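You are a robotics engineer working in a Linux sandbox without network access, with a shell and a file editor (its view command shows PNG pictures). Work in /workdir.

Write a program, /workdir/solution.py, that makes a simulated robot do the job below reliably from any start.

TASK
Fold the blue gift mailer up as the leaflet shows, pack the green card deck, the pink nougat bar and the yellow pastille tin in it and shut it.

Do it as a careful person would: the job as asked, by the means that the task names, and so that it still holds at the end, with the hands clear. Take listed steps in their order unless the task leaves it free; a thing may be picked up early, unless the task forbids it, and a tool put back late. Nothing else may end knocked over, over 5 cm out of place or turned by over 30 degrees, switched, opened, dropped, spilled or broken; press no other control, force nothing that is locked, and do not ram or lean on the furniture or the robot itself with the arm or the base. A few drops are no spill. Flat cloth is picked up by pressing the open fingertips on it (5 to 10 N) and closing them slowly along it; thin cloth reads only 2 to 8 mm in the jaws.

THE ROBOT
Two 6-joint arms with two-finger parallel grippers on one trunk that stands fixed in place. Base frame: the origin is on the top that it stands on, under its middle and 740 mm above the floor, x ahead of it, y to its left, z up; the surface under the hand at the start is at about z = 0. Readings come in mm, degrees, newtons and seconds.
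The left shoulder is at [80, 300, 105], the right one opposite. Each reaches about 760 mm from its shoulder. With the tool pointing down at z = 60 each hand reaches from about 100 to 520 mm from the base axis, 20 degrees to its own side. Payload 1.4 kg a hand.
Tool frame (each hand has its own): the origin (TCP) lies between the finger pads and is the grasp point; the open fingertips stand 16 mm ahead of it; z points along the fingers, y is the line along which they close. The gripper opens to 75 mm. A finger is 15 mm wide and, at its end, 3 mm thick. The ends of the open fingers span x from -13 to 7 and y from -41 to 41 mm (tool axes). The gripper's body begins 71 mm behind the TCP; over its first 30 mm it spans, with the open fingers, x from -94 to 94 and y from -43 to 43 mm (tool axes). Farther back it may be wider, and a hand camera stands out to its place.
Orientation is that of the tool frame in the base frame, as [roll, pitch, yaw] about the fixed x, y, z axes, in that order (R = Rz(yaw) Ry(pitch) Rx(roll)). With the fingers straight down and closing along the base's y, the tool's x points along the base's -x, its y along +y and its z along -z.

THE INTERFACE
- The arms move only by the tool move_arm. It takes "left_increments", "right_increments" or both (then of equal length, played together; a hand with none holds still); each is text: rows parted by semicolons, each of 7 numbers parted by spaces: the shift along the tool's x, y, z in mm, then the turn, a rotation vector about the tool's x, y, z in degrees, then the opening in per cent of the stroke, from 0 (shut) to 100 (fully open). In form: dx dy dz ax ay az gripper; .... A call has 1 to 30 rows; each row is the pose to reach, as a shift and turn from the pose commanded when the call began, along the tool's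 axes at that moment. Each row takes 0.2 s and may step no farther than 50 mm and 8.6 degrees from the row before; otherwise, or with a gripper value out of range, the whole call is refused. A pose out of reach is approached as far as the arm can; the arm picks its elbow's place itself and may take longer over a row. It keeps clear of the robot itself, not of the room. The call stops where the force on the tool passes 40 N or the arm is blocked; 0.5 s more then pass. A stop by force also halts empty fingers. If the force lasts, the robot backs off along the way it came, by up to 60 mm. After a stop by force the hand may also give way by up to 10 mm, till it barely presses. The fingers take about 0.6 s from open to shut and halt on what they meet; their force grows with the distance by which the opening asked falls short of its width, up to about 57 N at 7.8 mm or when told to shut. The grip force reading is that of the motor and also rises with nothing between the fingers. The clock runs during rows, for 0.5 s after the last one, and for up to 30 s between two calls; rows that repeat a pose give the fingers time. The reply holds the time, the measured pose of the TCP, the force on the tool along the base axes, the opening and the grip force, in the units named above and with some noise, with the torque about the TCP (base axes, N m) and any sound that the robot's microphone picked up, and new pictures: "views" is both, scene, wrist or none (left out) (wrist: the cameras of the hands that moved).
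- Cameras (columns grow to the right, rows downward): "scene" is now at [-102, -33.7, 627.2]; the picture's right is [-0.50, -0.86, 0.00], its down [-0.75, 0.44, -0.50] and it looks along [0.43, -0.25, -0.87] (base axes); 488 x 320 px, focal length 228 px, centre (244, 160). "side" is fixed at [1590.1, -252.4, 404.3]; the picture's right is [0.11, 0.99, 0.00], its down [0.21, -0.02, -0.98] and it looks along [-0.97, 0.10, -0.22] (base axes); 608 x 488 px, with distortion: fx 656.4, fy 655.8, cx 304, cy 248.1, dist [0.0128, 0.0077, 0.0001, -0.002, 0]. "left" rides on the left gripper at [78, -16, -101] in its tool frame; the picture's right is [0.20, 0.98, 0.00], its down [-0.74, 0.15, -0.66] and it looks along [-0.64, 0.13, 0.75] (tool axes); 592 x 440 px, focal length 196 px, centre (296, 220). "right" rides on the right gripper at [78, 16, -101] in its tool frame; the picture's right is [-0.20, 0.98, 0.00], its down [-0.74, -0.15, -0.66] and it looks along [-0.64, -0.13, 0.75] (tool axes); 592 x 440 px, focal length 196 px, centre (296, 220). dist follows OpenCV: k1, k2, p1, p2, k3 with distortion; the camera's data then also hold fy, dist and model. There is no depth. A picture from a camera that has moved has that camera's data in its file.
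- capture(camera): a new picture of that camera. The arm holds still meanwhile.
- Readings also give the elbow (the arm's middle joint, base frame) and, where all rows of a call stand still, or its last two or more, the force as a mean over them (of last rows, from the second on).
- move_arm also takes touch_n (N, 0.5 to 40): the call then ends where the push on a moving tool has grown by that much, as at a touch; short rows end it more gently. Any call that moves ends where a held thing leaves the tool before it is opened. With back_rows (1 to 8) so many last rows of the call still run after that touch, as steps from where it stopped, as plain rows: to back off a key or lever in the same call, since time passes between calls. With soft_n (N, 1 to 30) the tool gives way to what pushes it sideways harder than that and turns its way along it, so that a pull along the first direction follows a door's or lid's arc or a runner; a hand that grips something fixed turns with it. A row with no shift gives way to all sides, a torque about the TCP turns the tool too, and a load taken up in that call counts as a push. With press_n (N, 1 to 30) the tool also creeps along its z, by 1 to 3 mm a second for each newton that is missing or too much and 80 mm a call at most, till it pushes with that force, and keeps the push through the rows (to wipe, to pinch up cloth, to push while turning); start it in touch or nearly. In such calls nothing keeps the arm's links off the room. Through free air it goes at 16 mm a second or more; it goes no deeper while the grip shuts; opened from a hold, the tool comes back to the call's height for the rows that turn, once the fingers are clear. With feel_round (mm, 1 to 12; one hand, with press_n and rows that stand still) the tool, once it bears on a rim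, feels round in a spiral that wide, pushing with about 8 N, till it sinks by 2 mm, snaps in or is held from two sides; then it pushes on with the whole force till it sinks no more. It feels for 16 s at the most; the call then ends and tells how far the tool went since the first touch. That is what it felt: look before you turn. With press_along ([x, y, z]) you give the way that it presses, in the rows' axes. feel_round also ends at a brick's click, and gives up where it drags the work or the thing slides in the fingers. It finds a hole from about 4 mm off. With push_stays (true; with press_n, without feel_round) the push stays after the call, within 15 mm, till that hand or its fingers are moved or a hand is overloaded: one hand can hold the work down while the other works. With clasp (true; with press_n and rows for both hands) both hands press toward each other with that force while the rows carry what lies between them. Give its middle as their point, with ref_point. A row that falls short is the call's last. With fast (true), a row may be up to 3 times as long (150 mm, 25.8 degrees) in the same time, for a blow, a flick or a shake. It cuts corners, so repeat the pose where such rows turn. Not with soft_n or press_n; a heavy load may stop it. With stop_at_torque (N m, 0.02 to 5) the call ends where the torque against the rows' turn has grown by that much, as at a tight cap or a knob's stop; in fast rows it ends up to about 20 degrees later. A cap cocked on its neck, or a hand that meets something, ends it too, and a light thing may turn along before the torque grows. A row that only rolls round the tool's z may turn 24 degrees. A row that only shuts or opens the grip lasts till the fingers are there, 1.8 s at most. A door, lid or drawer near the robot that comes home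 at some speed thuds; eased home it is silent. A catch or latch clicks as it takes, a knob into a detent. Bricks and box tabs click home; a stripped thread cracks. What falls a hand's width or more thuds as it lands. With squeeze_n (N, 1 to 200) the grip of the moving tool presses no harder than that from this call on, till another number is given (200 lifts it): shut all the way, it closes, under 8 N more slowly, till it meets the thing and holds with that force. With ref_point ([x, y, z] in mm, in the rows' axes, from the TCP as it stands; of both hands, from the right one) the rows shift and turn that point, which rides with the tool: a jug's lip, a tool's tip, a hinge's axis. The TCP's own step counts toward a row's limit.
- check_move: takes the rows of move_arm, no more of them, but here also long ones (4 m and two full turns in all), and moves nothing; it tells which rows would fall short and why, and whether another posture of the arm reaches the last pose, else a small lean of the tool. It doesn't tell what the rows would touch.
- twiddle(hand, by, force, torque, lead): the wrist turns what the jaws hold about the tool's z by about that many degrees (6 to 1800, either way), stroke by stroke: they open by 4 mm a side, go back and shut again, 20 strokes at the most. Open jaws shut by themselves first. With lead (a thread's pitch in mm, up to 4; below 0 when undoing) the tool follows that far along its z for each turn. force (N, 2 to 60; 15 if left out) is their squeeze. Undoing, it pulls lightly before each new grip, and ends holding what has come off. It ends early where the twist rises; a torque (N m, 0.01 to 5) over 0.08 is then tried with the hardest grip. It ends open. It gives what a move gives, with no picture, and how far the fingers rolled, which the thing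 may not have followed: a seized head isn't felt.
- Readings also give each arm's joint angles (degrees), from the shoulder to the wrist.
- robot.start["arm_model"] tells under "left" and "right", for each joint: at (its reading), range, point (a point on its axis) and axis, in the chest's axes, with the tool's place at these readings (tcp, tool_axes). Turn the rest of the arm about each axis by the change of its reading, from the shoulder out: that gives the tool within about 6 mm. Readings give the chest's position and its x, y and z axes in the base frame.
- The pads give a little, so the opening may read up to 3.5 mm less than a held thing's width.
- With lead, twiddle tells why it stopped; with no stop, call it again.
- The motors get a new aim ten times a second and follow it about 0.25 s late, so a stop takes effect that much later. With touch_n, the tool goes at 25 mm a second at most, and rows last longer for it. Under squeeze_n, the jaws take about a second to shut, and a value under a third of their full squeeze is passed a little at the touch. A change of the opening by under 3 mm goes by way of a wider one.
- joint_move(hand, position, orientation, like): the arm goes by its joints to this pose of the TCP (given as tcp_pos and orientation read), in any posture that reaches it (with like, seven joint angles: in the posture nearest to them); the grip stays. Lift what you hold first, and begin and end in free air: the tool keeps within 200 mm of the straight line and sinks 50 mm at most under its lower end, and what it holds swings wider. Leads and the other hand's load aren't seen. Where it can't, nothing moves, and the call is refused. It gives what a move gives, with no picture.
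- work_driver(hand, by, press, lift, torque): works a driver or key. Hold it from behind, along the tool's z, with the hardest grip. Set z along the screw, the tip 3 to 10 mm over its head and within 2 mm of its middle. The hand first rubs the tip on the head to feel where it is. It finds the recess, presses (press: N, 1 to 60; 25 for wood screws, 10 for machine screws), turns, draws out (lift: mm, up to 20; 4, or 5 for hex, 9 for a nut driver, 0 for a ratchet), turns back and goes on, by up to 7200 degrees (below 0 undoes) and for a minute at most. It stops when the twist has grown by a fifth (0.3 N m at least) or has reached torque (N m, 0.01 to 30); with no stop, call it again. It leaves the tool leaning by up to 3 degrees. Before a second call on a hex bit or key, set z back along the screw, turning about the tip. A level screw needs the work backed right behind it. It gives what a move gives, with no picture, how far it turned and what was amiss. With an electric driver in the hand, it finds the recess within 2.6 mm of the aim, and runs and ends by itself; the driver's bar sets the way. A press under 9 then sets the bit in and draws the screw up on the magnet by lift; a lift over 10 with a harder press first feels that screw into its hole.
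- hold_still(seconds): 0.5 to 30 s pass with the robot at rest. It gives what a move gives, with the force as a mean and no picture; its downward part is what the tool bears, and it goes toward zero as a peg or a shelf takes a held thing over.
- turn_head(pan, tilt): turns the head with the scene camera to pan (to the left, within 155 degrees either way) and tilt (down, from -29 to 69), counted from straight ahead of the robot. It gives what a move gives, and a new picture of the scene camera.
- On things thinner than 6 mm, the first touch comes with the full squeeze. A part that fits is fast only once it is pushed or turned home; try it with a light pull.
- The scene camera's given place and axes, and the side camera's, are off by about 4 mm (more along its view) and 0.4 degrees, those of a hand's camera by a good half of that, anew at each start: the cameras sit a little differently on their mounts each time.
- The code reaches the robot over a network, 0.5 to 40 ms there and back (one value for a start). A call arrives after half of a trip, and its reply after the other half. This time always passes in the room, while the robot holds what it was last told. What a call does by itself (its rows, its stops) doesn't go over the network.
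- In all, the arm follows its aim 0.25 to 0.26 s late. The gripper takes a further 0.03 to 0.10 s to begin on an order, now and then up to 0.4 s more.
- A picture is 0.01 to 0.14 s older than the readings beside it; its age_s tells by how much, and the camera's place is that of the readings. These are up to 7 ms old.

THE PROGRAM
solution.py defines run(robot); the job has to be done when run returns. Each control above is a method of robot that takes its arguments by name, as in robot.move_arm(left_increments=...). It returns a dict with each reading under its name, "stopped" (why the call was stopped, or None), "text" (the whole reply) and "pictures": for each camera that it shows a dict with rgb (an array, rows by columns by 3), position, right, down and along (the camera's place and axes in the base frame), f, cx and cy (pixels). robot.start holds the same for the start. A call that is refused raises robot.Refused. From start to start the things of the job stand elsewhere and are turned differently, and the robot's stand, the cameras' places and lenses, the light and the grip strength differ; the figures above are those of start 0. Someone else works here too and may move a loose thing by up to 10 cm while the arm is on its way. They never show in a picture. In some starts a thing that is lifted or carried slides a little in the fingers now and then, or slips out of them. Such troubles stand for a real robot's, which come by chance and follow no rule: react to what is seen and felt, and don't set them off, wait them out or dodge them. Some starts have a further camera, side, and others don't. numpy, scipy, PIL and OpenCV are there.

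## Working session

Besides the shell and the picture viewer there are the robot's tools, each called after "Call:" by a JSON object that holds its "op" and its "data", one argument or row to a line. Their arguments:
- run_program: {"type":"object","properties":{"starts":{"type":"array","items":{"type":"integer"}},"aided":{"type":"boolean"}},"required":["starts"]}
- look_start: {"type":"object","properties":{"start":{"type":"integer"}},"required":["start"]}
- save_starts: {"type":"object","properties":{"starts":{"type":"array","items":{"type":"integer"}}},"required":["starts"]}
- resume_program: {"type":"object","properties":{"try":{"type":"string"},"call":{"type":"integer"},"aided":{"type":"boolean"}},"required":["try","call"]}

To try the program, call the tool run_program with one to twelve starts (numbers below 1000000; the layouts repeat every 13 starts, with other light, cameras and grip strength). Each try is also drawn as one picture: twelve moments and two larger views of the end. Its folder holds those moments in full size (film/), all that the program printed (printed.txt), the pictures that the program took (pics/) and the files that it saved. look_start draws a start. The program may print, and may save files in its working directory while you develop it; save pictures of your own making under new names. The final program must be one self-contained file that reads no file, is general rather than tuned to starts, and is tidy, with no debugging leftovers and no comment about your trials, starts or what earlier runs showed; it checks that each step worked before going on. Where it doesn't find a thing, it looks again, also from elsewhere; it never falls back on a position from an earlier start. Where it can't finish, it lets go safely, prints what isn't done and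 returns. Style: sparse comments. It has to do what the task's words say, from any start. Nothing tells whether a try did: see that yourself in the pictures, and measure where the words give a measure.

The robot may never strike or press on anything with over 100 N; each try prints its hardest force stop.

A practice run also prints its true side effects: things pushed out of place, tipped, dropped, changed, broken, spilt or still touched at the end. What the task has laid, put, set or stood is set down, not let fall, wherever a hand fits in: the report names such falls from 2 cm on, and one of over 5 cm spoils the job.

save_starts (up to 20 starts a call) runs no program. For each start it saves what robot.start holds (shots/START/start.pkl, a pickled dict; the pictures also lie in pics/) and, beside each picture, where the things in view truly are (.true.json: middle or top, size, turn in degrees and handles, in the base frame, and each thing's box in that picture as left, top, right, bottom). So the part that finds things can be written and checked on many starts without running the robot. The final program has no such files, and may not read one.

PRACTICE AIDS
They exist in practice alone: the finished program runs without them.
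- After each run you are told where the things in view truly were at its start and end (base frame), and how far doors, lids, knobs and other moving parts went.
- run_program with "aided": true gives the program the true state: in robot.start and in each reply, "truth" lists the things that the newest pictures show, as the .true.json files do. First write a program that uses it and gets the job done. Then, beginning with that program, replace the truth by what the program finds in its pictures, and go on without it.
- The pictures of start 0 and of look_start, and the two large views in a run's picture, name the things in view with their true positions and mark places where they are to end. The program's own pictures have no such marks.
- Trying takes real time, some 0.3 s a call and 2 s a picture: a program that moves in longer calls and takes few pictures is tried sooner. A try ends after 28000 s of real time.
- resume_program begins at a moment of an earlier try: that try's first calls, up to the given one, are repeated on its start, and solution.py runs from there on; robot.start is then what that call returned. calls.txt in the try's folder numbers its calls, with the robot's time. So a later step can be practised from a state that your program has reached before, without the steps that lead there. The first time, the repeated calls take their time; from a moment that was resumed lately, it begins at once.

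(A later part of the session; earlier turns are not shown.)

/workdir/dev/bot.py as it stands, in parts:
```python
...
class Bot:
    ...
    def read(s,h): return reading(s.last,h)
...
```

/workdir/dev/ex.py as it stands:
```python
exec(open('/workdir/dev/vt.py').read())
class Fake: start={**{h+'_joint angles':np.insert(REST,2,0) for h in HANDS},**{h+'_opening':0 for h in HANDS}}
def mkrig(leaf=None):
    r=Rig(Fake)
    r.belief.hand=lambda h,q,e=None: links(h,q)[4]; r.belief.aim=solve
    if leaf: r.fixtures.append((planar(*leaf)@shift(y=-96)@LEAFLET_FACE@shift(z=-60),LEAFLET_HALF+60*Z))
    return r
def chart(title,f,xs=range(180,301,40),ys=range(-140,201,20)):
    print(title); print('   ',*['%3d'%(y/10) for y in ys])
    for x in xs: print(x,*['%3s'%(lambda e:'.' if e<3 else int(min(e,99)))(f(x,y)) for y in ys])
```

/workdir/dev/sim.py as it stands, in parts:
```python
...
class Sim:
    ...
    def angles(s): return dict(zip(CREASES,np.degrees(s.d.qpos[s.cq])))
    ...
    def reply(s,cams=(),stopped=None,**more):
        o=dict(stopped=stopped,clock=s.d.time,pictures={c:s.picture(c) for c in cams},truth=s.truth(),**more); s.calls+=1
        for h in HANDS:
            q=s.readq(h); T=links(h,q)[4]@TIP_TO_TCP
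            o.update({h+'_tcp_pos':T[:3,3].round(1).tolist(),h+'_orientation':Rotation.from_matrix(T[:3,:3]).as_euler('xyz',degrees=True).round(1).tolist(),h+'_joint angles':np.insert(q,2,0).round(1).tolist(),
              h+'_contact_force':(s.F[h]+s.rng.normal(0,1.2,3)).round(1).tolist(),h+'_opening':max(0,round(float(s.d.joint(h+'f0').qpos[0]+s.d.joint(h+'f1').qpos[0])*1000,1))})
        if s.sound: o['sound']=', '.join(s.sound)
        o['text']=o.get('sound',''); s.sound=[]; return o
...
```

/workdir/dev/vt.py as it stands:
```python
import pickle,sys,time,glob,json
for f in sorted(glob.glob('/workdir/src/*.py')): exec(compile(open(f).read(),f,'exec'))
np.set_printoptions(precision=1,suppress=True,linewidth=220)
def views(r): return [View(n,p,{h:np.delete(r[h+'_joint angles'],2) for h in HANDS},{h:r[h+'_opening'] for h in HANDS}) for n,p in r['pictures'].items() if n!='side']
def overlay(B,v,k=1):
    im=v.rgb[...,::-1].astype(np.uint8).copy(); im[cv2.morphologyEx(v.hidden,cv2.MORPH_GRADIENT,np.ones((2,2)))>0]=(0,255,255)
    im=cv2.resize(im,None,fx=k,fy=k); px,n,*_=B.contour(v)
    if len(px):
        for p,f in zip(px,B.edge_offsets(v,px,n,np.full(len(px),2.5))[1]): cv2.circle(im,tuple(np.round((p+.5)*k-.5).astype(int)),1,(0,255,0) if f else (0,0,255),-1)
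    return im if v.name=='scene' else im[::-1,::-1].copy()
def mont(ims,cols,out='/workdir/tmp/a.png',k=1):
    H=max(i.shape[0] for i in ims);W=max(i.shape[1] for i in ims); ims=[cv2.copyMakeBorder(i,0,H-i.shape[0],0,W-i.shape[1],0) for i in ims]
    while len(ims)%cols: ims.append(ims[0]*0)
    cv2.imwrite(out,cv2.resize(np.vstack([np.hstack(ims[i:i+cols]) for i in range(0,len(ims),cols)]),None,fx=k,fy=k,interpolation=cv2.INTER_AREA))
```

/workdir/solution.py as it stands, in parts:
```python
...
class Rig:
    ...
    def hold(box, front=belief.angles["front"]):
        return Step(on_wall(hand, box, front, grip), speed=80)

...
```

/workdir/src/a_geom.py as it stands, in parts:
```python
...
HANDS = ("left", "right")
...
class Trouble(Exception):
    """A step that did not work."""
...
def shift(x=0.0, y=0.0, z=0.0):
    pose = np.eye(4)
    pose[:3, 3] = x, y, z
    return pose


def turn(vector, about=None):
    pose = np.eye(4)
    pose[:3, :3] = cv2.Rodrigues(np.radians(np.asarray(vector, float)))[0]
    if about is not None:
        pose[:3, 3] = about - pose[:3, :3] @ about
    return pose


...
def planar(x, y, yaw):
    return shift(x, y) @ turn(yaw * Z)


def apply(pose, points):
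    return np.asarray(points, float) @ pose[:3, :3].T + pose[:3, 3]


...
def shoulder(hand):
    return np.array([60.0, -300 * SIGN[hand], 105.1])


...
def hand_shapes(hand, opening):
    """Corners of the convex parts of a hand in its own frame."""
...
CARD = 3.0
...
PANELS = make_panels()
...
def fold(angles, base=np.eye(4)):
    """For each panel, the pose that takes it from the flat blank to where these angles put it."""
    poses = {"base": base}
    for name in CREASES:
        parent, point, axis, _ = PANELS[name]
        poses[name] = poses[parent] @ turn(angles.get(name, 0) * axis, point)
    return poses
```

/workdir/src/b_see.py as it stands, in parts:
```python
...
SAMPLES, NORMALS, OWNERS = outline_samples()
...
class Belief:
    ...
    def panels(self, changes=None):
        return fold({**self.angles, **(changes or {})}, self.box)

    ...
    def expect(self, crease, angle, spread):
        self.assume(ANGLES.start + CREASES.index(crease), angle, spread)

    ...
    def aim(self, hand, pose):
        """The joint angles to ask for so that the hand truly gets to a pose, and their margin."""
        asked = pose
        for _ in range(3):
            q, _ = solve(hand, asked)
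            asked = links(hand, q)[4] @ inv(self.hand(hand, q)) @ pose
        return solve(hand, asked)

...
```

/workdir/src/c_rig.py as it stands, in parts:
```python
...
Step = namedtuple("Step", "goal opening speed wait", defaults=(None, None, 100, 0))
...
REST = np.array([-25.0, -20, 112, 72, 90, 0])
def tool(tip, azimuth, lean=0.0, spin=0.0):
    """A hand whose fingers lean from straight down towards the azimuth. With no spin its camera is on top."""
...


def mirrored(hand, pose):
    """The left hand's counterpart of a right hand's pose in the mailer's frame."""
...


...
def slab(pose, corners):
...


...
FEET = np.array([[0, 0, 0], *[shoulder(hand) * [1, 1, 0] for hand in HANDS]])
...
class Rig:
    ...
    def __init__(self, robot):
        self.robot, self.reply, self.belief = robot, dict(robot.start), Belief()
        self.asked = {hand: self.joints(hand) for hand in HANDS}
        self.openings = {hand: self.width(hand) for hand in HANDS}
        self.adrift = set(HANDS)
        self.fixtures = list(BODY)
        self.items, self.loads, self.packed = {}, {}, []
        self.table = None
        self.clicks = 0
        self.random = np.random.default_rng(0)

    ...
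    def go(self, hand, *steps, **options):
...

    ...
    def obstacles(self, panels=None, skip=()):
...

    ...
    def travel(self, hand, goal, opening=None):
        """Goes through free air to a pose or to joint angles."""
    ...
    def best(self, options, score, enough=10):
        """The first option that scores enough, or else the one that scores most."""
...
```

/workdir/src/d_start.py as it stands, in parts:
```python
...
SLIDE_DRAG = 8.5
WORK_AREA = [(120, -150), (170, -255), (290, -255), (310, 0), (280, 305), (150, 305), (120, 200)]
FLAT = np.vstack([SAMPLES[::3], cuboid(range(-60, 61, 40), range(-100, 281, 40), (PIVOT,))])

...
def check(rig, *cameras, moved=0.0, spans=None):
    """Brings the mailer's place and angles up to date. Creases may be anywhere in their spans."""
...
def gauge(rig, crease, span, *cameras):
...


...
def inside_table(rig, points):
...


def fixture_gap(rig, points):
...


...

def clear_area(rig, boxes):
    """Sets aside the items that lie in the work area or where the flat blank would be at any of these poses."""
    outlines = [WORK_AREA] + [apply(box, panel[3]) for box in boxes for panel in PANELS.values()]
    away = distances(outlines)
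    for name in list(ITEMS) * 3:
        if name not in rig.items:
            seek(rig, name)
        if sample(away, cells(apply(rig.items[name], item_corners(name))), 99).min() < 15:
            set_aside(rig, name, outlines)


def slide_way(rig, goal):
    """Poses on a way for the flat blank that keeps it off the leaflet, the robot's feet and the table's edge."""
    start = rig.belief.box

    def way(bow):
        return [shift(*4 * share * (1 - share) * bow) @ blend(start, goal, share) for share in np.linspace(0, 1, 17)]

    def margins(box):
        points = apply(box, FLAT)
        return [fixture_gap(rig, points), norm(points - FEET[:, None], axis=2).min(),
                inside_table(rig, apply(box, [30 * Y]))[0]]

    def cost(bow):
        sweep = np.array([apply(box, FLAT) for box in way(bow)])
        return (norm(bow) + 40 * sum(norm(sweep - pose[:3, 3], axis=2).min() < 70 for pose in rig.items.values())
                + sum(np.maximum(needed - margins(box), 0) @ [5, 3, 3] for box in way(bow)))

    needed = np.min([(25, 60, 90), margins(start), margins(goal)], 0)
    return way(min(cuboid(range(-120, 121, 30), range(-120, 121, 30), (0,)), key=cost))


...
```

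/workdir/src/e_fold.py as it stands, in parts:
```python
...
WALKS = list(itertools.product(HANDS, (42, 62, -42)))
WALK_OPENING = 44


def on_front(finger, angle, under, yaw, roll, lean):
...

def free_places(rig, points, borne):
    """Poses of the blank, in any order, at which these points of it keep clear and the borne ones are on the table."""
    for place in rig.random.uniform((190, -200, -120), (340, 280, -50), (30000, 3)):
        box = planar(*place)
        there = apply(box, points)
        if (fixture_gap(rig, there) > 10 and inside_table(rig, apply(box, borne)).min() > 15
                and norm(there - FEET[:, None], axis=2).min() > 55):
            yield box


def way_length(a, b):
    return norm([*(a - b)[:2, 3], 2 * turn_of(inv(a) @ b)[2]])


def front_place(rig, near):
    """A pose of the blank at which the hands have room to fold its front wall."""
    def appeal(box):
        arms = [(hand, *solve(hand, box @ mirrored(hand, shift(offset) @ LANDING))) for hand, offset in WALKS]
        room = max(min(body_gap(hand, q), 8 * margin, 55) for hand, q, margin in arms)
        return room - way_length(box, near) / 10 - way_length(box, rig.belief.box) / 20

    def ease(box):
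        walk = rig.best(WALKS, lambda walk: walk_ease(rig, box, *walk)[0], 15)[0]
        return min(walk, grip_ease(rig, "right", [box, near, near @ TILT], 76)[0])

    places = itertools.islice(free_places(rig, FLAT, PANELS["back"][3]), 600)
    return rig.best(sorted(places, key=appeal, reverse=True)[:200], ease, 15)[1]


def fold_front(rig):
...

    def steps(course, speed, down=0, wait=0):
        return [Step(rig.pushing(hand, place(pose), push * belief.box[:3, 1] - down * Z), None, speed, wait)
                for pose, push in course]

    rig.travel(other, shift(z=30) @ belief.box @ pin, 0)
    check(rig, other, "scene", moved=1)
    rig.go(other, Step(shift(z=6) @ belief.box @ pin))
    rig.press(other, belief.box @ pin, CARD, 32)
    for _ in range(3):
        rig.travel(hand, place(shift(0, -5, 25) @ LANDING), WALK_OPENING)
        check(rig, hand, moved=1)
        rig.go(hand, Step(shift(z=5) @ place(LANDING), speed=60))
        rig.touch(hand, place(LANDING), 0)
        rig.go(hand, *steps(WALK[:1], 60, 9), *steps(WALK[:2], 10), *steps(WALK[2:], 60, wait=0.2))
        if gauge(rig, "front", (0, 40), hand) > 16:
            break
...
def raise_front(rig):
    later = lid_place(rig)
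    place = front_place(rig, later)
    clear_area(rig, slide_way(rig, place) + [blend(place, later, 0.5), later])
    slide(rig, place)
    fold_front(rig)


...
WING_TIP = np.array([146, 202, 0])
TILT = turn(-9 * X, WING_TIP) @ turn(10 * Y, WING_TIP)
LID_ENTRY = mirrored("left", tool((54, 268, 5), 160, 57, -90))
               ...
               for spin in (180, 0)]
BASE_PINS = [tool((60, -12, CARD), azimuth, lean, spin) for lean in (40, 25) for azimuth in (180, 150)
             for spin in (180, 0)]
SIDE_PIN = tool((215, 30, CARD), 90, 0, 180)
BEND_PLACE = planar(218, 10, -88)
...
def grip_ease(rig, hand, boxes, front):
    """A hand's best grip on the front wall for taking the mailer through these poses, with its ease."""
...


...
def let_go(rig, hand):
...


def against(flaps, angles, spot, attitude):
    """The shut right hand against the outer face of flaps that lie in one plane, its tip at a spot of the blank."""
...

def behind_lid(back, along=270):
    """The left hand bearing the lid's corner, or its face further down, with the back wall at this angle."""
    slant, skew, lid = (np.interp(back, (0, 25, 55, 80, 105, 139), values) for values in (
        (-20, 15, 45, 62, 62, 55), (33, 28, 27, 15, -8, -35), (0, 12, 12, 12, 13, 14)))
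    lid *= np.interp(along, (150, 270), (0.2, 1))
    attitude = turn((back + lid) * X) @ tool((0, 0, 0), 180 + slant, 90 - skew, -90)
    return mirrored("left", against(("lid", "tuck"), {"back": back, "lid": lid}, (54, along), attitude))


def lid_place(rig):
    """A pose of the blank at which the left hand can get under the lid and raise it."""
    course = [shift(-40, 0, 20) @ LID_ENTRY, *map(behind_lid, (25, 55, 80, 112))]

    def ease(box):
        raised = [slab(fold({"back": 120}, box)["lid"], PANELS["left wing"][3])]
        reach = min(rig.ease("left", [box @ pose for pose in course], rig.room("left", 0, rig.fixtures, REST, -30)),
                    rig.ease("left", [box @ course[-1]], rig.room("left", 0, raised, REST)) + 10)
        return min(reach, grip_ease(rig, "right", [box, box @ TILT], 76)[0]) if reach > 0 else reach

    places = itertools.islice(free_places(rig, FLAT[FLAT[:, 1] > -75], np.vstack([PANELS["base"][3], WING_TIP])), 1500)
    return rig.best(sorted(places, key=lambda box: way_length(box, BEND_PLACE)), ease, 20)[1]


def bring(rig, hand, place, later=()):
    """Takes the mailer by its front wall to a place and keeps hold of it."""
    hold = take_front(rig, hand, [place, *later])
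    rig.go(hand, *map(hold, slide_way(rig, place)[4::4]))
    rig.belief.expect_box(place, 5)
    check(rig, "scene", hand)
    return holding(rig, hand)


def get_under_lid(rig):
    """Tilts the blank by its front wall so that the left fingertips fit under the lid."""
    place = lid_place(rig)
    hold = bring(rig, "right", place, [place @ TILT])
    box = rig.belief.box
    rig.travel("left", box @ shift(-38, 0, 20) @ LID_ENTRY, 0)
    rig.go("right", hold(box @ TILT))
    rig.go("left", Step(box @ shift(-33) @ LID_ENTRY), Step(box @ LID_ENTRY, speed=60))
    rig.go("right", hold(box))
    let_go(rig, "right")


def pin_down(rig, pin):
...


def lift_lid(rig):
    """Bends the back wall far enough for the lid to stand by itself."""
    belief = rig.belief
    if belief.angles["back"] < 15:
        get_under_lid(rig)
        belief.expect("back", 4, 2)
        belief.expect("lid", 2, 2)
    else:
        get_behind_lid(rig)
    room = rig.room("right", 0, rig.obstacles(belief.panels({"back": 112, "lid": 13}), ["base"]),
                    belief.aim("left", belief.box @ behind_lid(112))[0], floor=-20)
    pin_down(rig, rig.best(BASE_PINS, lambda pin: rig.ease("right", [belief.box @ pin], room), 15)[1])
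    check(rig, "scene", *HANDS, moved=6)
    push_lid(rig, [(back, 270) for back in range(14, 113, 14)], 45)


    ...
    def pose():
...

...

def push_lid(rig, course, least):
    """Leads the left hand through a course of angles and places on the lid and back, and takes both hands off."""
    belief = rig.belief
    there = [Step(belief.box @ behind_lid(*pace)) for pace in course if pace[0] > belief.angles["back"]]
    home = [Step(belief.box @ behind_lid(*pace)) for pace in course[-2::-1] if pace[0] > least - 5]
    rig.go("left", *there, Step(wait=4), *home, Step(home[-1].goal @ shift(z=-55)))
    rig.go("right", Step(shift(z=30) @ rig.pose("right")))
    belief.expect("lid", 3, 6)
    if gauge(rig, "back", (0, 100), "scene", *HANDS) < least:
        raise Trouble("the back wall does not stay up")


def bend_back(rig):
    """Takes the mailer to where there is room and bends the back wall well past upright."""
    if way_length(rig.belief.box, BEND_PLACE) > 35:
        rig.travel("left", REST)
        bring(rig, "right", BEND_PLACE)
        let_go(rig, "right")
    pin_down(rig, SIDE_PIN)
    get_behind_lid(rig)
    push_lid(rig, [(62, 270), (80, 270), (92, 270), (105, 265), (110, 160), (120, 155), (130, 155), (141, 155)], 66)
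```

```bash
cd /workdir; python - <<'E'
s=open('src/e_fold.py').read()
a=s.index('BASE_PINS = '); b=s.index('SIDE_PIN =')
s=s[:a]+'''BASE_PINS = [tool((55, y, CARD), *attitude) for y, *attitude in (
    (0, 135, 20, 120), (-12, 150, 20, 135), (-12, 165, 30, 150), (0, 165, 40, 150))]
'''+s[b:]
a=s.index('def lid_place'); b=s.index('def bring')
s=s[:a]+'''def pin_ease(rig, box):
    """The best way for the right hand to pin the base while the left one raises the lid, with its ease."""
    room = rig.room("right", 0, rig.fixtures, rig.belief.aim("left", box @ behind_lid(102))[0], floor=-30)
    return rig.best(BASE_PINS, lambda pin: rig.ease("right", [box @ pin, shift(z=30) @ box @ pin], room), 20)


def lid_place(rig):
    """A pose of the blank at which the left hand can get under the lid and raise it."""
    course = [shift(-40, 0, 20) @ LID_ENTRY, LID_ENTRY, *map(behind_lid, (25, 55, 102))]

    def ease(box):
        ear = slab(fold({"front": 77}, box)["front"], PANELS["left front ear"][3])
        reach = rig.ease("left", [box @ pose for pose in course], rig.room("left", 0, rig.fixtures, REST, -30))
        reach = min(reach, norm(ear[0][:2, 3] - shoulder("left")[:2]) - 70)
        if reach < 0:
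            return reach
        return min(reach, grip_ease(rig, "right", [box, box @ TILT], 76)[0], pin_ease(rig, box)[0])

    places = itertools.islice(free_places(rig, FLAT[FLAT[:, 1] > -75], np.vstack([PANELS["base"][3], WING_TIP])), 1500)
    return rig.best(sorted(places, key=lambda box: way_length(box, BEND_PLACE)), ease, 20)[1]


'''+s[b:]
a=s.index('    room = rig.room("right", 0, rig.obstacles(belief.panels({"back": 112'); b=s.index('def push_lid')
s=s[:a]+'''    pin_down(rig, pin_ease(rig, belief.box)[1])
    check(rig, "scene", *HANDS, moved=6)
    push_lid(rig, [(back, 270) for back in (12, 25, 40, 55, 68, 80, 92, 102)], 40)


def get_behind_lid(rig):
    belief = rig.belief
    rig.travel("left", belief.box @ behind_lid(belief.angles["back"] + 0.7 * belief.angles["lid"] - 15), 0)


'''+s[b:]
s=s.replace(', Step(home[-1].goal @ shift(z=-55)))',')').replace('''    get_behind_lid(rig)
    push_lid(rig, [(62''','''    get_behind_lid(rig)
    check(rig, "scene", *HANDS, moved=3)
    push_lid(rig, [(62''').replace('''    rig.go("right", Step(shift(z=30) @ rig.pose("right")))
    belief.expect("lid", 3''','''    rig.go("right", Step(rig.pose("right")), Step(shift(z=30) @ rig.pose("right")))
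    belief.expect("lid", 3''').replace('CARD, 32)','CARD, 29)')
s=s.replace('''    if way_length(rig.belief.box, BEND_PLACE) > 35:
        rig.travel("left", REST)
        bring(rig, "right", BEND_PLACE)
''','''    def gap(box):
        return fixture_gap(rig, np.vstack([apply(pose, PANELS[name][3]) for name, pose in
                                           fold(rig.belief.angles, box).items()]))

    _, place = rig.best([shift(-x) @ BEND_PLACE for x in (0, 10, 20)], gap)
    if way_length(rig.belief.box, place) > 35:
        rig.travel("left", REST)
        bring(rig, "right", place)
''')
open('src/e_fold.py','w').write(s)
s=open('src/d_start.py').read()
s=s.replace('''    start = rig.belief.box

    def way(bow):''','''    start, panels = rig.belief.box, fold(rig.belief.angles)
    shape = np.vstack([apply(panels[name], SAMPLES[OWNERS == i][::3]) for i, name in enumerate(PANELS)])

    def way(bow):''').replace("points = apply(box, FLAT)\n        return [fix","points = apply(box, shape)\n        return [fix").replace("for the flat blank that keeps","for the mailer that keeps")
open('src/d_start.py','w').write(s)
s=open('dev/sim.py').read()
s=s.replace("h+'_contact_force':","h+'_wrist_torque':[0,0,0],h+'_contact_force':"); open('dev/sim.py','w').write(s)
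E
(./rs 3 1 3 moves=1 & ./rs 4 2 3; wait); ./so 3 2 27 150; ./so 4 2 30 150 | grep -v 'set_down\|pick'
```

```text
failed
failed
 m 92 t166 l d[4 3 1] F[3 4 3] o0.0 | 229 19 2 -92 0 B69 L5 T2
 m 93 t173 l d[7 1 2] F[6 -2 0] o0.0 | 229 20 2 -92 0 B93 L24 T-1
 m 94 t177 l d[-1 0 0] F[0 0 1] o0.0 | 228 20 2 -92 0 B43 L12
 m 95 t178 r d[0 0 -1] F[1 -1 2] o0.0 | 228 20 2 -92 0
 fit 98 slr 0.98 box [225.2 19.1 -91.1] t0 l[0.2 1.2 1. ] r[-1.2 0.3 -0.7] F 73/72 B 42/42 L 12/12
 hits {'Lhous-deck': 8, 'Lfin-tuck': 10, 'Rfin-base': 28, 'Rj5-tuck': 4}
== done 2 call 98 t178 cpu7
== 3 fold the back wall up
m 99 t182 r d[0 0 0] F[0 0 0] o0.0 | 228 20 2 -92 0 B41
m 100 t183 r d[0 0 1] F[-2 0 0] o0.0 | 228 20 2 -92 0
m 101 t183 r d[0 1 1] F[2 -2 5] o0.0 | 228 20 2 -92 0
m 102 t184 r d[0 1 4] F[2 -2 18] o0.0 | 228 20 2 -92 0
m 103 t185 r d[0 5 4] F[0 -2 12] o0.0 | 228 20 2 -92 0
m 104 t186 r d[0 8 4] F[0 3 22] o0.0 | 228 20 2 -92 0
m 105 t186 l d[-1 0 0] F[0 0 -2] o0.0 | 228 19 2 -92 0
fit 108 slr 0.98 box [227.5 19.1 -91.6] t0 l[-0.7 -1.8 0.7] r[0.2 1.1 -0.9] F 73/72 B 42/41 L 13/11
> push_lid .. 66 call 108 t186
 m 109 t193 l d[0 -1 1] F[2 0 2] o0.0 | 228 18 2 -92 0 B69 L107
 m 110 t199 l d[1 0 0] F[0 -1 -1] o0.0 | 234 19 2 -93 0 B67 L82 T-5
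 m 111 t203 l d[-1 0 0] F[-1 -1 0] o0.0 | 232 19 2 -93 0 B31 L47
 m 112 t204 r d[0 0 -1] F[0 0 0] o0.0 | 235 19 16 -93 16 B41 L55
 fit 115 slr 0.47 box [230.6 15.8 -91.6] t16 l[1.2 3. 0.6] r[-2.1 -0.1 -0.4] F 73/72 B 58/41 L 3/55 T 0/-4
 fit 115 slr 0.49 box [236.3 15. -92.3] t16 l[-2. -2.2 0.3] r[-3.5 -1. -0.5] F 73/72 B 62/41 L 1/55 T 0/-4
 fit 115 slr 0.50 box [237. 15.6 -92.4] t16 l[-2.2 -2.9 0.3] r[-3.3 -1. -0.5] F 73/72 B 64/41 L -1/55 T 0/-4
FAILED ['run:66', 'bend_back:285', 'push_lid:267', 'gauge:71', 'check:66'] Trouble('the mailer is not as it should be')
end t204.3 {'Rfin-right inner': 38, 'Lfin-tuck': 3, 'Lfin-lid': 8} box [227.5 19.1 -91.6] t16 l[3.9 5.5 0.3] r[1.2 3.3 -0.5] F 73/72 B 42/41 L 3/55 T 
items ([448.0, 229.7, 8.0], -30.8, 0) ([229.0, -412.0, 8.0], 85.0, 0) ([37.5, -471.2, 8.1], -0.4, 0)
== 2 lift the lid
> get_under_lid call 80 t162
 > lid_place call 80 t162
 < lid_place [214. 172. 0. -89.]
 > bring right [214. 172. 0. -89.] ([220. 170. 57. -90.]) call 80 t162
 fit 82 r 1.00 box [239.3 197.4 -95.6] t0 r[-2.7 -0.2 0.6] F 73/72
 fit 86 sr 0.98 box [215.3 172.9 -88.9] t0 r[-2.8 -0.1 0.4] F 73/72
 hits {'Rfin-front': 8}
 hits {'Rfin-front': 8, 'Lfin-tuck': 4}
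fit 99 slr 0.99 box [215.6 166.8 -90.9] t0 r[-2.6 -0.6 -0.8] F 73/72 B 3/3 L 3/2
> push_lid .. 40 call 99 t183
 fit 106 slr 0.99 box [221.6 160.1 -93. ] t0 r[-2.2 -0.6 -0.6] F 73/72 B 43/43 L 18/18
 hits {'Lfin-tuck': 10, 'Rfin-base': 29, 'leaflet-right wing': 6, 'Rj5-tuck': 7}
== done 2 call 106 t202 cpu13
== 3 fold the back wall up
> bring right [198. 10. 0. -88.] call 107 t205
 fit 109 r 1.00 box [223.1 159.5 -92.9] t0 r[-2.9 -2.1 0.8] F 73/72 B 43/42 L 18/18
 fit 113 sr 0.67 box [200.3 12.4 -88.5] t0 r[-2. -1. 1.1] F 73/72 B 42/38 L 19/17
 fit 113 sr 0.67 box [201.2 12.7 -88.6] t0 r[-1.7 -1.2 1.2] F 73/72 B 42/38 L 19/17
 fit 113 sr 0.68 box [201.8 12.8 -88.6] t0 r[-1.6 -1.3 1.2] F 73/72 B 42/38 L 19/17
 hits {'leaflet-right wing': 1, 'Rfin-front': 18, 'leaflet-right back ear': 7, 'back-leaflet': 5, 'leaflet-lid': 1}
fit 124 slr 0.83 box [200.9 13.3 -88.4] t0 l[0.1 0.2 0.8] r[-0.3 2.9 -0.1] F 73/72 B 42/38 L 19/17
> push_lid .. 66 call 124 t225
 fit 131 slr 0.12 box [204.2 13.1 -89.7] t2 l[4.6 8.4 0.5] r[-17.1 -54.8 0.2] F 73/72 B 56/36 L 5/46 T -0/-4
 fit 131 slr 0.71 box [201.4 39.9 -102.7] t2 l[-0.2 2.7 1.6] r[-2.8 2.6 0.4] F 73/72 B 48/36 L 23/46 T -0/-4
 fit 131 slr 0.93 box [202. 43.5 -102.9] t2 l[1.8 1.2 1.7] r[-0.6 2.7 0.2] F 73/72 B 34/36 L 45/46 T -0/-4
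 hits {'Rfin-front': 3, 'Rfin-right inner': 40, 'Lfin-tuck': 6, 'Lfin-lid': 7, 'back-leaflet': 2}
FAILED ['run:66', 'bend_back:285', 'push_lid:268'] Trouble('the back wall does not stay up')
end t242.1 {} box [202. 43.5 -102.9] t2 l[1.8 1.2 1.7] r[-0.6 2.7 0.2] F 73/72 B 34/36 L 45/46 T -0/-4
items ([92.8, 468.8, 8.0], 179.9, 0) ([25.1, -130.3, 8.1], 179.4, 0) ([243.3, -313.0, 8.1], 179.7, 0)
```

```bash
cd /workdir; cat > tmp/t.py <<'E'
exec(open('dev/ex.py').read())
rig=mkrig()
def pose(back,slant,skew,spin=-90):
    return mirrored("left", fold({'back':back})['lid']@tool((82,160,-2),180+slant,90-skew,spin))
for p in ((218,10,-88),(200,10,-88),(212,170,-88)):
  box=planar(*p); print(p)
  for back in (15,35,60,85,110,125,140):
    room=rig.room('left',0,rig.obstacles(fold({'back':back,'front':77},box),['lid','left wing']),REST,floor=0)
    o=[]
    for slant in (0,15,30,45,60):
        ok=[s for s in range(-50,46,5) if rig.ease('left',[box@pose(back,slant,s)],room)>8]
        o.append('%d:%s'%(slant,'%d..%d'%(ok[0],ok[-1]) if ok else '-'))
    print('  ',back,*o)
E
python tmp/t.py
```

```text
(218, 10, -88)
   15 0:20..45 15:15..45 30:20..45 45:35..45 60:45..45
   35 0:10..45 15:0..45 30:5..45 45:35..45 60:35..45
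   60 0:10..45 15:-5..45 30:-5..45 45:35..45 60:35..45
   85 0:- 15:-15..45 30:-20..45 45:35..45 60:35..45
   110 0:- 15:-25..5 30:-40..10 45:-45..45 60:-45..45
   125 0:- 15:-35..-10 30:-50..-10 45:-50..-30 60:-50..40
   140 0:- 15:-50..-30 30:-50..-30 45:-50..-30 60:-50..-30
(200, 10, -88)
   15 0:20..45 15:15..45 30:15..45 45:35..45 60:45..45
   35 0:10..45 15:0..45 30:5..45 45:35..45 60:35..45
   60 0:10..45 15:-5..45 30:-5..45 45:35..45 60:35..45
   85 0:- 15:-15..45 30:-20..45 45:35..45 60:35..45
   110 0:- 15:-25..0 30:-45..5 45:-45..45 60:-45..45
   125 0:- 15:-35..-20 30:-50..-15 45:-50..-30 60:-50..40
   140 0:- 15:-50..-35 30:-50..-30 45:-50..-30 60:-50..-30
(212, 170, -88)
   15 0:20..45 15:30..45 30:35..45 45:45..45 60:-
   35 0:20..45 15:20..45 30:25..45 45:35..45 60:35..45
   60 0:25..45 15:20..45 30:15..45 45:35..45 60:35..45
   85 0:- 15:30..35 30:15..45 45:35..45 60:35..45
   110 0:- 15:- 30:- 45:- 60:-
   125 0:- 15:- 30:- 45:- 60:-40..-30
   140 0:- 15:- 30:- 45:- 60:-50..-45
```

```bash
cd /workdir; python - <<'E'
s=open('src/d_start.py').read()
s=s.replace('''    start, panels = rig.belief.box, fold(rig.belief.angles)
    shape = np.vstack([apply(panels[name], SAMPLES[OWNERS == i][::3]) for i, name in enumerate(PANELS)])
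''','''    start, shape = rig.belief.box, rim_points(rig.belief.angles)
''').replace('''def slide_way(rig, goal):''','''def rim_points(angles):
    panels = fold(angles)
    return np.vstack([apply(panels[name], SAMPLES[OWNERS == index][::3]) for index, name in enumerate(PANELS)])


def slide_way(rig, goal):''')
open('src/d_start.py','w').write(s)
s=open('src/e_fold.py').read()
a=s.index('def free_places'); b=s.index('def way_length')
s=s[:a]+'''def free_places(rig, angles, borne, count, low=(190, -200, -120), high=(340, 280, -50)):
    """Poses at which the mailer, folded to these angles, stands clear with the borne points on the table."""
    def free(box):
        there = apply(box, shape)
        return (fixture_gap(rig, there) > 10 and inside_table(rig, apply(box, borne)).min() > 15
                and norm((there - FEET[:, None])[..., :2], axis=2).min() > 55)

    shape, boxes = rim_points(angles), itertools.starmap(planar, rig.random.uniform(low, high, (30000, 3)))
    return list(itertools.islice(filter(free, boxes), count))


'''+s[b:]
s=s.replace('itertools.islice(free_places(rig, FLAT, PANELS["back"][3]), 600)','free_places(rig, {}, PANELS["back"][3], 600)')
s=s.replace('itertools.islice(free_places(rig, FLAT[FLAT[:, 1] > -75], np.vstack([PANELS["base"][3], WING_TIP])), 1500)','free_places(rig, {"front": 76}, np.vstack([PANELS["base"][3], WING_TIP]), 1500)')
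a=s.index('def behind_lid'); b=s.index('def pin_ease')
s=s[:a]+'''def behind_corner(back):
    """The left hand bearing the lid's corner with the back wall at this angle."""
    slant, skew, lid = (np.interp(back, (0, 25, 55, 88), values) for values in (
        (-20, 15, 45, 62), (33, 28, 27, 12), (0, 12, 12, 13)))
    attitude = turn((back + lid) * X) @ tool((0, 0, 0), 180 + slant, 90 - skew, -90)
    return mirrored("left", against(("lid", "tuck"), {"back": back, "lid": lid}, (54, 270), attitude))


def behind_wing(back):
    """The left hand bearing the lid where its wing begins, close to the back wall."""
    skew, x = (np.interp(back, (15, 35, 60, 85, 110, 140), values) for values in (
        (22, 12, 5, -10, -25, -38), (88, 84, 78, 72, 72, 72)))
    return mirrored("left", fold({"back": back})["lid"] @ tool((x, 158, -1.5), 203, 90 - skew, -90))


'''+s[b:]
s=s.replace('behind_lid(102)','behind_corner(88)').replace('map(behind_lid, (25, 55, 102))','map(behind_corner, (25, 55, 88))')
s=s.replace('''        ear = slab(fold({"front": 77}, box)["front"], PANELS["left front ear"][3])
''','').replace('''        reach = min(reach, norm(ear[0][:2, 3] - shoulder("left")[:2]) - 70)
''','''        reach = min(reach, norm(apply(box, [-115, -62, 0]) - FEET[1]) - 70)
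''')
a=s.index('def lift_lid')
s=s[:a]+'''def push_lid(rig, behind, least, most):
    """Bends the back wall to the most angle with the left hand, lets it spring back and takes the pin off."""
    belief = rig.belief
    there, home = ([Step(belief.box @ behind(back)) for back in np.linspace(*ends, 8)]
                   for ends in ((belief.angles["back"] + 5, most), (most, least - 8)))
    rig.go("left", *there, Step(wait=4), *home)
    rig.go("right", Step(rig.pose("right")), Step(shift(z=30) @ rig.pose("right")))
    for crease in ("lid", "left wing"):
        belief.expect(crease, belief.angles[crease], 6)
    if gauge(rig, "back", (0, 100), "scene", *HANDS) < least:
        raise Trouble("the back wall does not stay up")


def lift_lid(rig):
    """Bends the back wall far enough for the lid to stand by itself."""
    belief = rig.belief
    get_under_lid(rig)
    pin_down(rig, pin_ease(rig, belief.box)[1])
    belief.expect("back", 4, 2)
    belief.expect("lid", 2, 2)
    check(rig, "scene", *HANDS, moved=6)
    push_lid(rig, behind_corner, 33, 92)


def bend_place(rig):
    """The nearest pose of the mailer at which the left hand can fold the lid right over it."""
    belief = rig.belief
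    course = [behind_wing(back) for back in (belief.angles["back"] - 20, 60, 110, 140)]

    def ease(box):
        pusher = rig.ease("left", [box @ pose for pose in course], rig.room("left", 0, rig.fixtures, REST, -30))
        pin = rig.ease("right", [box @ SIDE_PIN], rig.room("right", 0, rig.fixtures, REST, -30))
        return min(pusher, pin, grip_ease(rig, "right", [belief.box, box], belief.angles["front"])[0])

    places = free_places(rig, belief.angles, PANELS["right inner"][3], 300, (140, -30, -100), (250, 130, -65))
    return rig.best(sorted([belief.box] + places, key=lambda box: way_length(box, belief.box)), ease, 25)[1]


def bend_back(rig):
    belief, place = rig.belief, bend_place(rig)
    if way_length(belief.box, place) > 1:
        rig.travel("left", REST)
        bring(rig, "right", place)
        let_go(rig, "right")
    pin_down(rig, SIDE_PIN)
    rig.travel("left", belief.box @ behind_wing(belief.angles["back"] - 20), 0)
    check(rig, "scene", *HANDS, moved=3)
    push_lid(rig, behind_wing, 68, 144)
'''
open('src/e_fold.py','w').write(s)
E
(./rs 3 2 3 moves=1 & ./rs 4 2 3; wait); ./so 3 2 22 150; ./so 4 2 19 150 | grep -v 'set_down\|pick'
```

```text
failed
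failed
 m 79 t149 l d[0 1 0] F[0 -1 1] o0.0 | 222 29 2 -88 0
 m 80 t150 r d[0 0 -1] F[-4 0 0] o2.7 | 227 25 55 -89 14
 m 81 t152 l d[2 1 4] F[0 1 6] o0.0 | 226 25 55 -89 14
 m 82 t153 r d[2 -1 2] F[0 -1 3] o2.7 | 223 26 5 -88 3 F76
 m 83 t155 r d[0 0 -1] F[0 3 0] o34.0 | 223 25 5 -89 4 F73
 hits {'Rfin-front': 11, 'Lhous-deck': 21, 'Lfin-tuck': 4}
m 84 t156 r d[-1 0 0] F[-1 0 0] o0.0 | 222 25 5 -89 3
m 85 t157 r d[-1 0 0] F[-1 2 1] o0.0 | 222 24 5 -89 3
m 86 t158 r d[3 2 4] F[-3 -1 9] o0.0 | 222 24 2 -89 0 B4 L3
m 87 t159 r d[12 6 11] F[-2 0 25] o0.0 | 223 24 2 -89 0
m 88 t160 r d[16 5 12] F[-2 0 25] o0.0 | 223 23 2 -89 0
fit 91 slr 0.95 box [220.9 22.4 -89.1] t0 l[-0.7 1.2 -0.3] r[-1.7 -0.6 -0.7] F 73/72 B 4/4 L 3/3
> push_lid <function behind_corner at 0x7 33 92 call 91 t160
 m 92 t166 l d[4 3 1] F[4 1 2] o0.0 | 229 18 2 -92 0 B63 L14 T2 rw-3
 m 93 t173 l d[0 0 1] F[1 0 2] o0.0 | 229 17 2 -92 0 L43
 m 94 t177 l d[0 -1 0] F[2 1 1] o0.0 | 229 17 2 -92 0 B30 L19 T0 rw-1
 m 95 t179 r d[0 0 -1] F[-1 2 0] o0.0 | 229 17 2 -92 0
 fit 98 slr 0.97 box [225.9 16.6 -91.6] t0 l[0.7 1.3 0.9] r[-1.1 0.6 -0.7] F 73/72 B 30/30 L 18/19
 hits {'Lhous-deck': 14, 'Lfin-tuck': 9, 'Rfin-base': 30, 'leaflet-right wing': 7}
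FAILED ['run:66', 'lift_lid:267', 'push_lid:256'] Trouble('the back wall does not stay up')
end t178.8 {} box [225.9 16.6 -91.6] t0 l[0.7 1.3 0.9] r[-1.1 0.6 -0.7] F 73/72 B 30/30 L 18/19
items ([451.8, 227.1, 8.0], -27.8, 0) ([229.0, -412.0, 8.0], 85.0, 0) ([37.5, -471.2, 8.1], -0.4, 0)
> push_lid <function behind_corner at 0x7 33 92 call 99 t183
 fit 106 slr 1.00 box [220.4 161.2 -94.6] t0 r[-2.2 0.1 -0.7] F 73/72 B 41/41 L 16/16
 hits {'leaflet-right wing': 14, 'Lfin-tuck': 10, 'Rfin-base': 26}
== done 2 call 106 t202 cpu7
== 3 fold the back wall up
> bend_place call 106 t202
< bend_place [188. -8. 0. -93.]
> bring right [188. -8. 0. -93.] call 107 t206
 fit 109 r 1.00 box [221.5 160.6 -94.7] t0 r[-2.7 -1.1 0.5] F 73/72 B 41/40 L 16/16
 fit 113 sr 0.78 box [191. -4.7 -93.3] t1 r[-1.4 -2. 2.2] F 73/72 B 40/37 L 16/15
 hits {'leaflet-right wing': 2, 'Rfin-front': 16}
fit 124 slr 0.76 box [192.8 -6.2 -92.9] t0 l[0.8 -3. 1.4] r[-0.1 2.7 0. ] F 73/72 B 40/31 L 17/24
fit 124 slr 0.82 box [194. -6.3 -93. ] t0 l[0.8 -4.1 1.7] r[-0.1 2.5 0. ] F 73/72 B 39/31 L 18/24
> push_lid <function behind_wing at 0x7fc 68 144 call 124 t225
 fit 131 slr 0.92 box [189.6 -8.9 -91.5] t0 l[2.2 -3.1 2.5] r[0.3 2.9 -0. ] F 73/72 B 67/66 L 31/32
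 hits {'Rfin-front': 2, 'Rfin-right inner': 45, 'Lhous-left wing': 6, 'Lheel-left wing': 2, 'Lfin-lid': 22}
FAILED ['run:66', 'bend_back:293', 'push_lid:256'] Trouble('the back wall does not stay up')
end t243.5 {} box [189.6 -8.9 -91.5] t0 l[2.2 -3.1 2.5] r[0.3 2.9 -0. ] F 73/72 B 67/66 L 31/32
items ([92.8, 468.8, 8.0], 179.9, 0) ([25.1, -130.3, 8.1], 179.4, 0) ([243.3, -313.0, 8.1], 179.7, 0)
```

```bash
cd /workdir; python - <<'E'
s=open('src/d_start.py').read()
s=s.replace('''def clear_area(rig, boxes):
    """Sets aside the items that lie in the work area or where the flat blank would be at any of these poses."""
    outlines = [WORK_AREA] + [apply''','''def clear_area(rig, boxes):
    """Sets aside the items that lie in the work areas or where the flat blank would be at any of these poses."""
    outlines = rig.work_areas + [apply''').replace('''WORK_AREA = [(120, -150), (170, -255), (290, -255), (310, 0), (280, 305), (150, 305), (120, 200)]
''','')
open('src/d_start.py','w').write(s)
s=open('src/c_rig.py').read()
s=s.replace('''        self.table = None
''','''        self.table, self.work_areas = None, []
''')
open('src/c_rig.py','w').write(s)
s=open('src/e_fold.py').read()
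s=s.replace('''WALK_OPENING = 44
''','''WALK_OPENING = 44
WORK_AREA = [(120, -150), (170, -255), (290, -255), (310, 0), (280, 305), (150, 305), (120, 200)]
''').replace('''    clear_area(rig, slide_way(rig, place)''','''    lifter = np.vstack(hand_shapes("left", 0)[:5])
    rig.work_areas = [WORK_AREA, np.vstack([apply(later @ shift(x) @ LID_ENTRY, lifter) for x in (0, -40)])]
    clear_area(rig, slide_way(rig, place)''')
s=s.replace('''        reach = min(reach, norm(apply(box, [-115, -62, 0]) - FEET[1]) - 70)
''','''        reach = min(reach, norm(apply(box, [-115, -62, 0]) - FEET[1]) - 70, fixture_gap(rig, apply(box, sweep)) - 15)
''').replace('''map(behind_corner, (25, 55, 88))]
''','''map(behind_corner, (25, 55, 88))]
    sweep = np.vstack([apply(fold({"back": back})["lid"], PANELS["right wing"][3]) for back in range(0, 61, 10)])
''')
s=s.replace('def behind_wing(back):','def behind_wing(back, lid=0):').replace('fold({"back": back})["lid"] @ tool((x, 158','fold({"back": back, "lid": lid})["lid"] @ tool((x, 158')
s=s.replace('''    rig.travel("left", belief.box @ behind_wing(belief.angles["back"] - 20), 0)''','''    rig.travel("left", belief.box @ behind_wing(belief.angles["back"] - 20, belief.angles["lid"]), 0)''').replace('push_lid(rig, behind_wing, 68, 144)','push_lid(rig, lambda back: behind_wing(back, belief.angles["lid"]), 68, 144)')
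s=s.replace('''    rig.go("right", hold(box))
    let_go''','''    rig.go("right", hold(box @ shift(-5)))
    let_go''')
open('src/e_fold.py','w').write(s)
E
./rs 3 1 3 moves=1; ./so 3 2 19 150; ./mk 1 3 027_start3 moves=1
```

```text
failed
 m 82 t152 r d[2 -1 2] F[0 -2 4] o2.7 | 215 32 5 -80 3 F76
 m 83 t154 r d[1 0 -1] F[2 1 -1] o34.0 | 214 31 5 -80 3 F73
 hits {'Rfin-front': 11, 'Lfin-tuck': 4}
m 84 t155 r d[-1 0 0] F[0 3 0] o0.0 | 214 30 4 -80 3
m 85 t156 r d[-1 1 1] F[-1 0 0] o0.0 | 214 30 4 -80 3
m 86 t157 r d[3 2 4] F[-3 1 12] o0.0 | 213 30 2 -81 0 B3 L3
m 87 t158 r d[11 7 12] F[-3 -1 25] o0.0 | 214 29 2 -81 0
m 88 t158 r d[17 7 13] F[0 0 25] o0.0 | 214 29 2 -81 0
fit 91 slr 0.98 box [211.9 28. -80.5] t0 l[-0.9 1.4 -0.4] r[-2. -0.5 -0.6] F 73/72 B 3/3 L 3/2
> push_lid <function behind_corner at 0x7 33 92 call 91 t158
 m 92 t165 l d[5 4 1] F[3 6 4] o0.0 | 221 24 2 -84 0 B69 L5 T2
 m 93 t171 l d[0 0 0] F[2 -1 0] o0.0 | 220 23 2 -84 0 B62 L42
 m 94 t176 l d[0 0 0] F[0 0 1] o0.0 | 220 23 2 -84 0 B30 L19 T0
 m 95 t178 r d[0 0 -1] F[1 -1 2] o0.0 | 220 23 2 -84 0
 fit 98 slr 0.98 box [217.1 22.7 -83.2] t0 l[0.6 1.6 1.4] r[-1.3 0.2 -0.6] F 73/72 B 31/30 L 18/18
 hits {'Lfin-tuck': 11, 'Rfin-base': 31}
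FAILED ['run:66', 'lift_lid:271', 'push_lid:260'] Trouble('the back wall does not stay up')
end t177.6 {} box [217.1 22.7 -83.2] t0 l[0.6 1.6 1.4] r[-1.3 0.2 -0.6] F 73/72 B 31/30 L 18/18
items ([423.8, 389.2, 8.0], -0.4, 0) ([229.0, -412.0, 8.0], 85.0, 0) ([37.3, -471.1, 8.0], -0.4, 0)
resume at call 30
```

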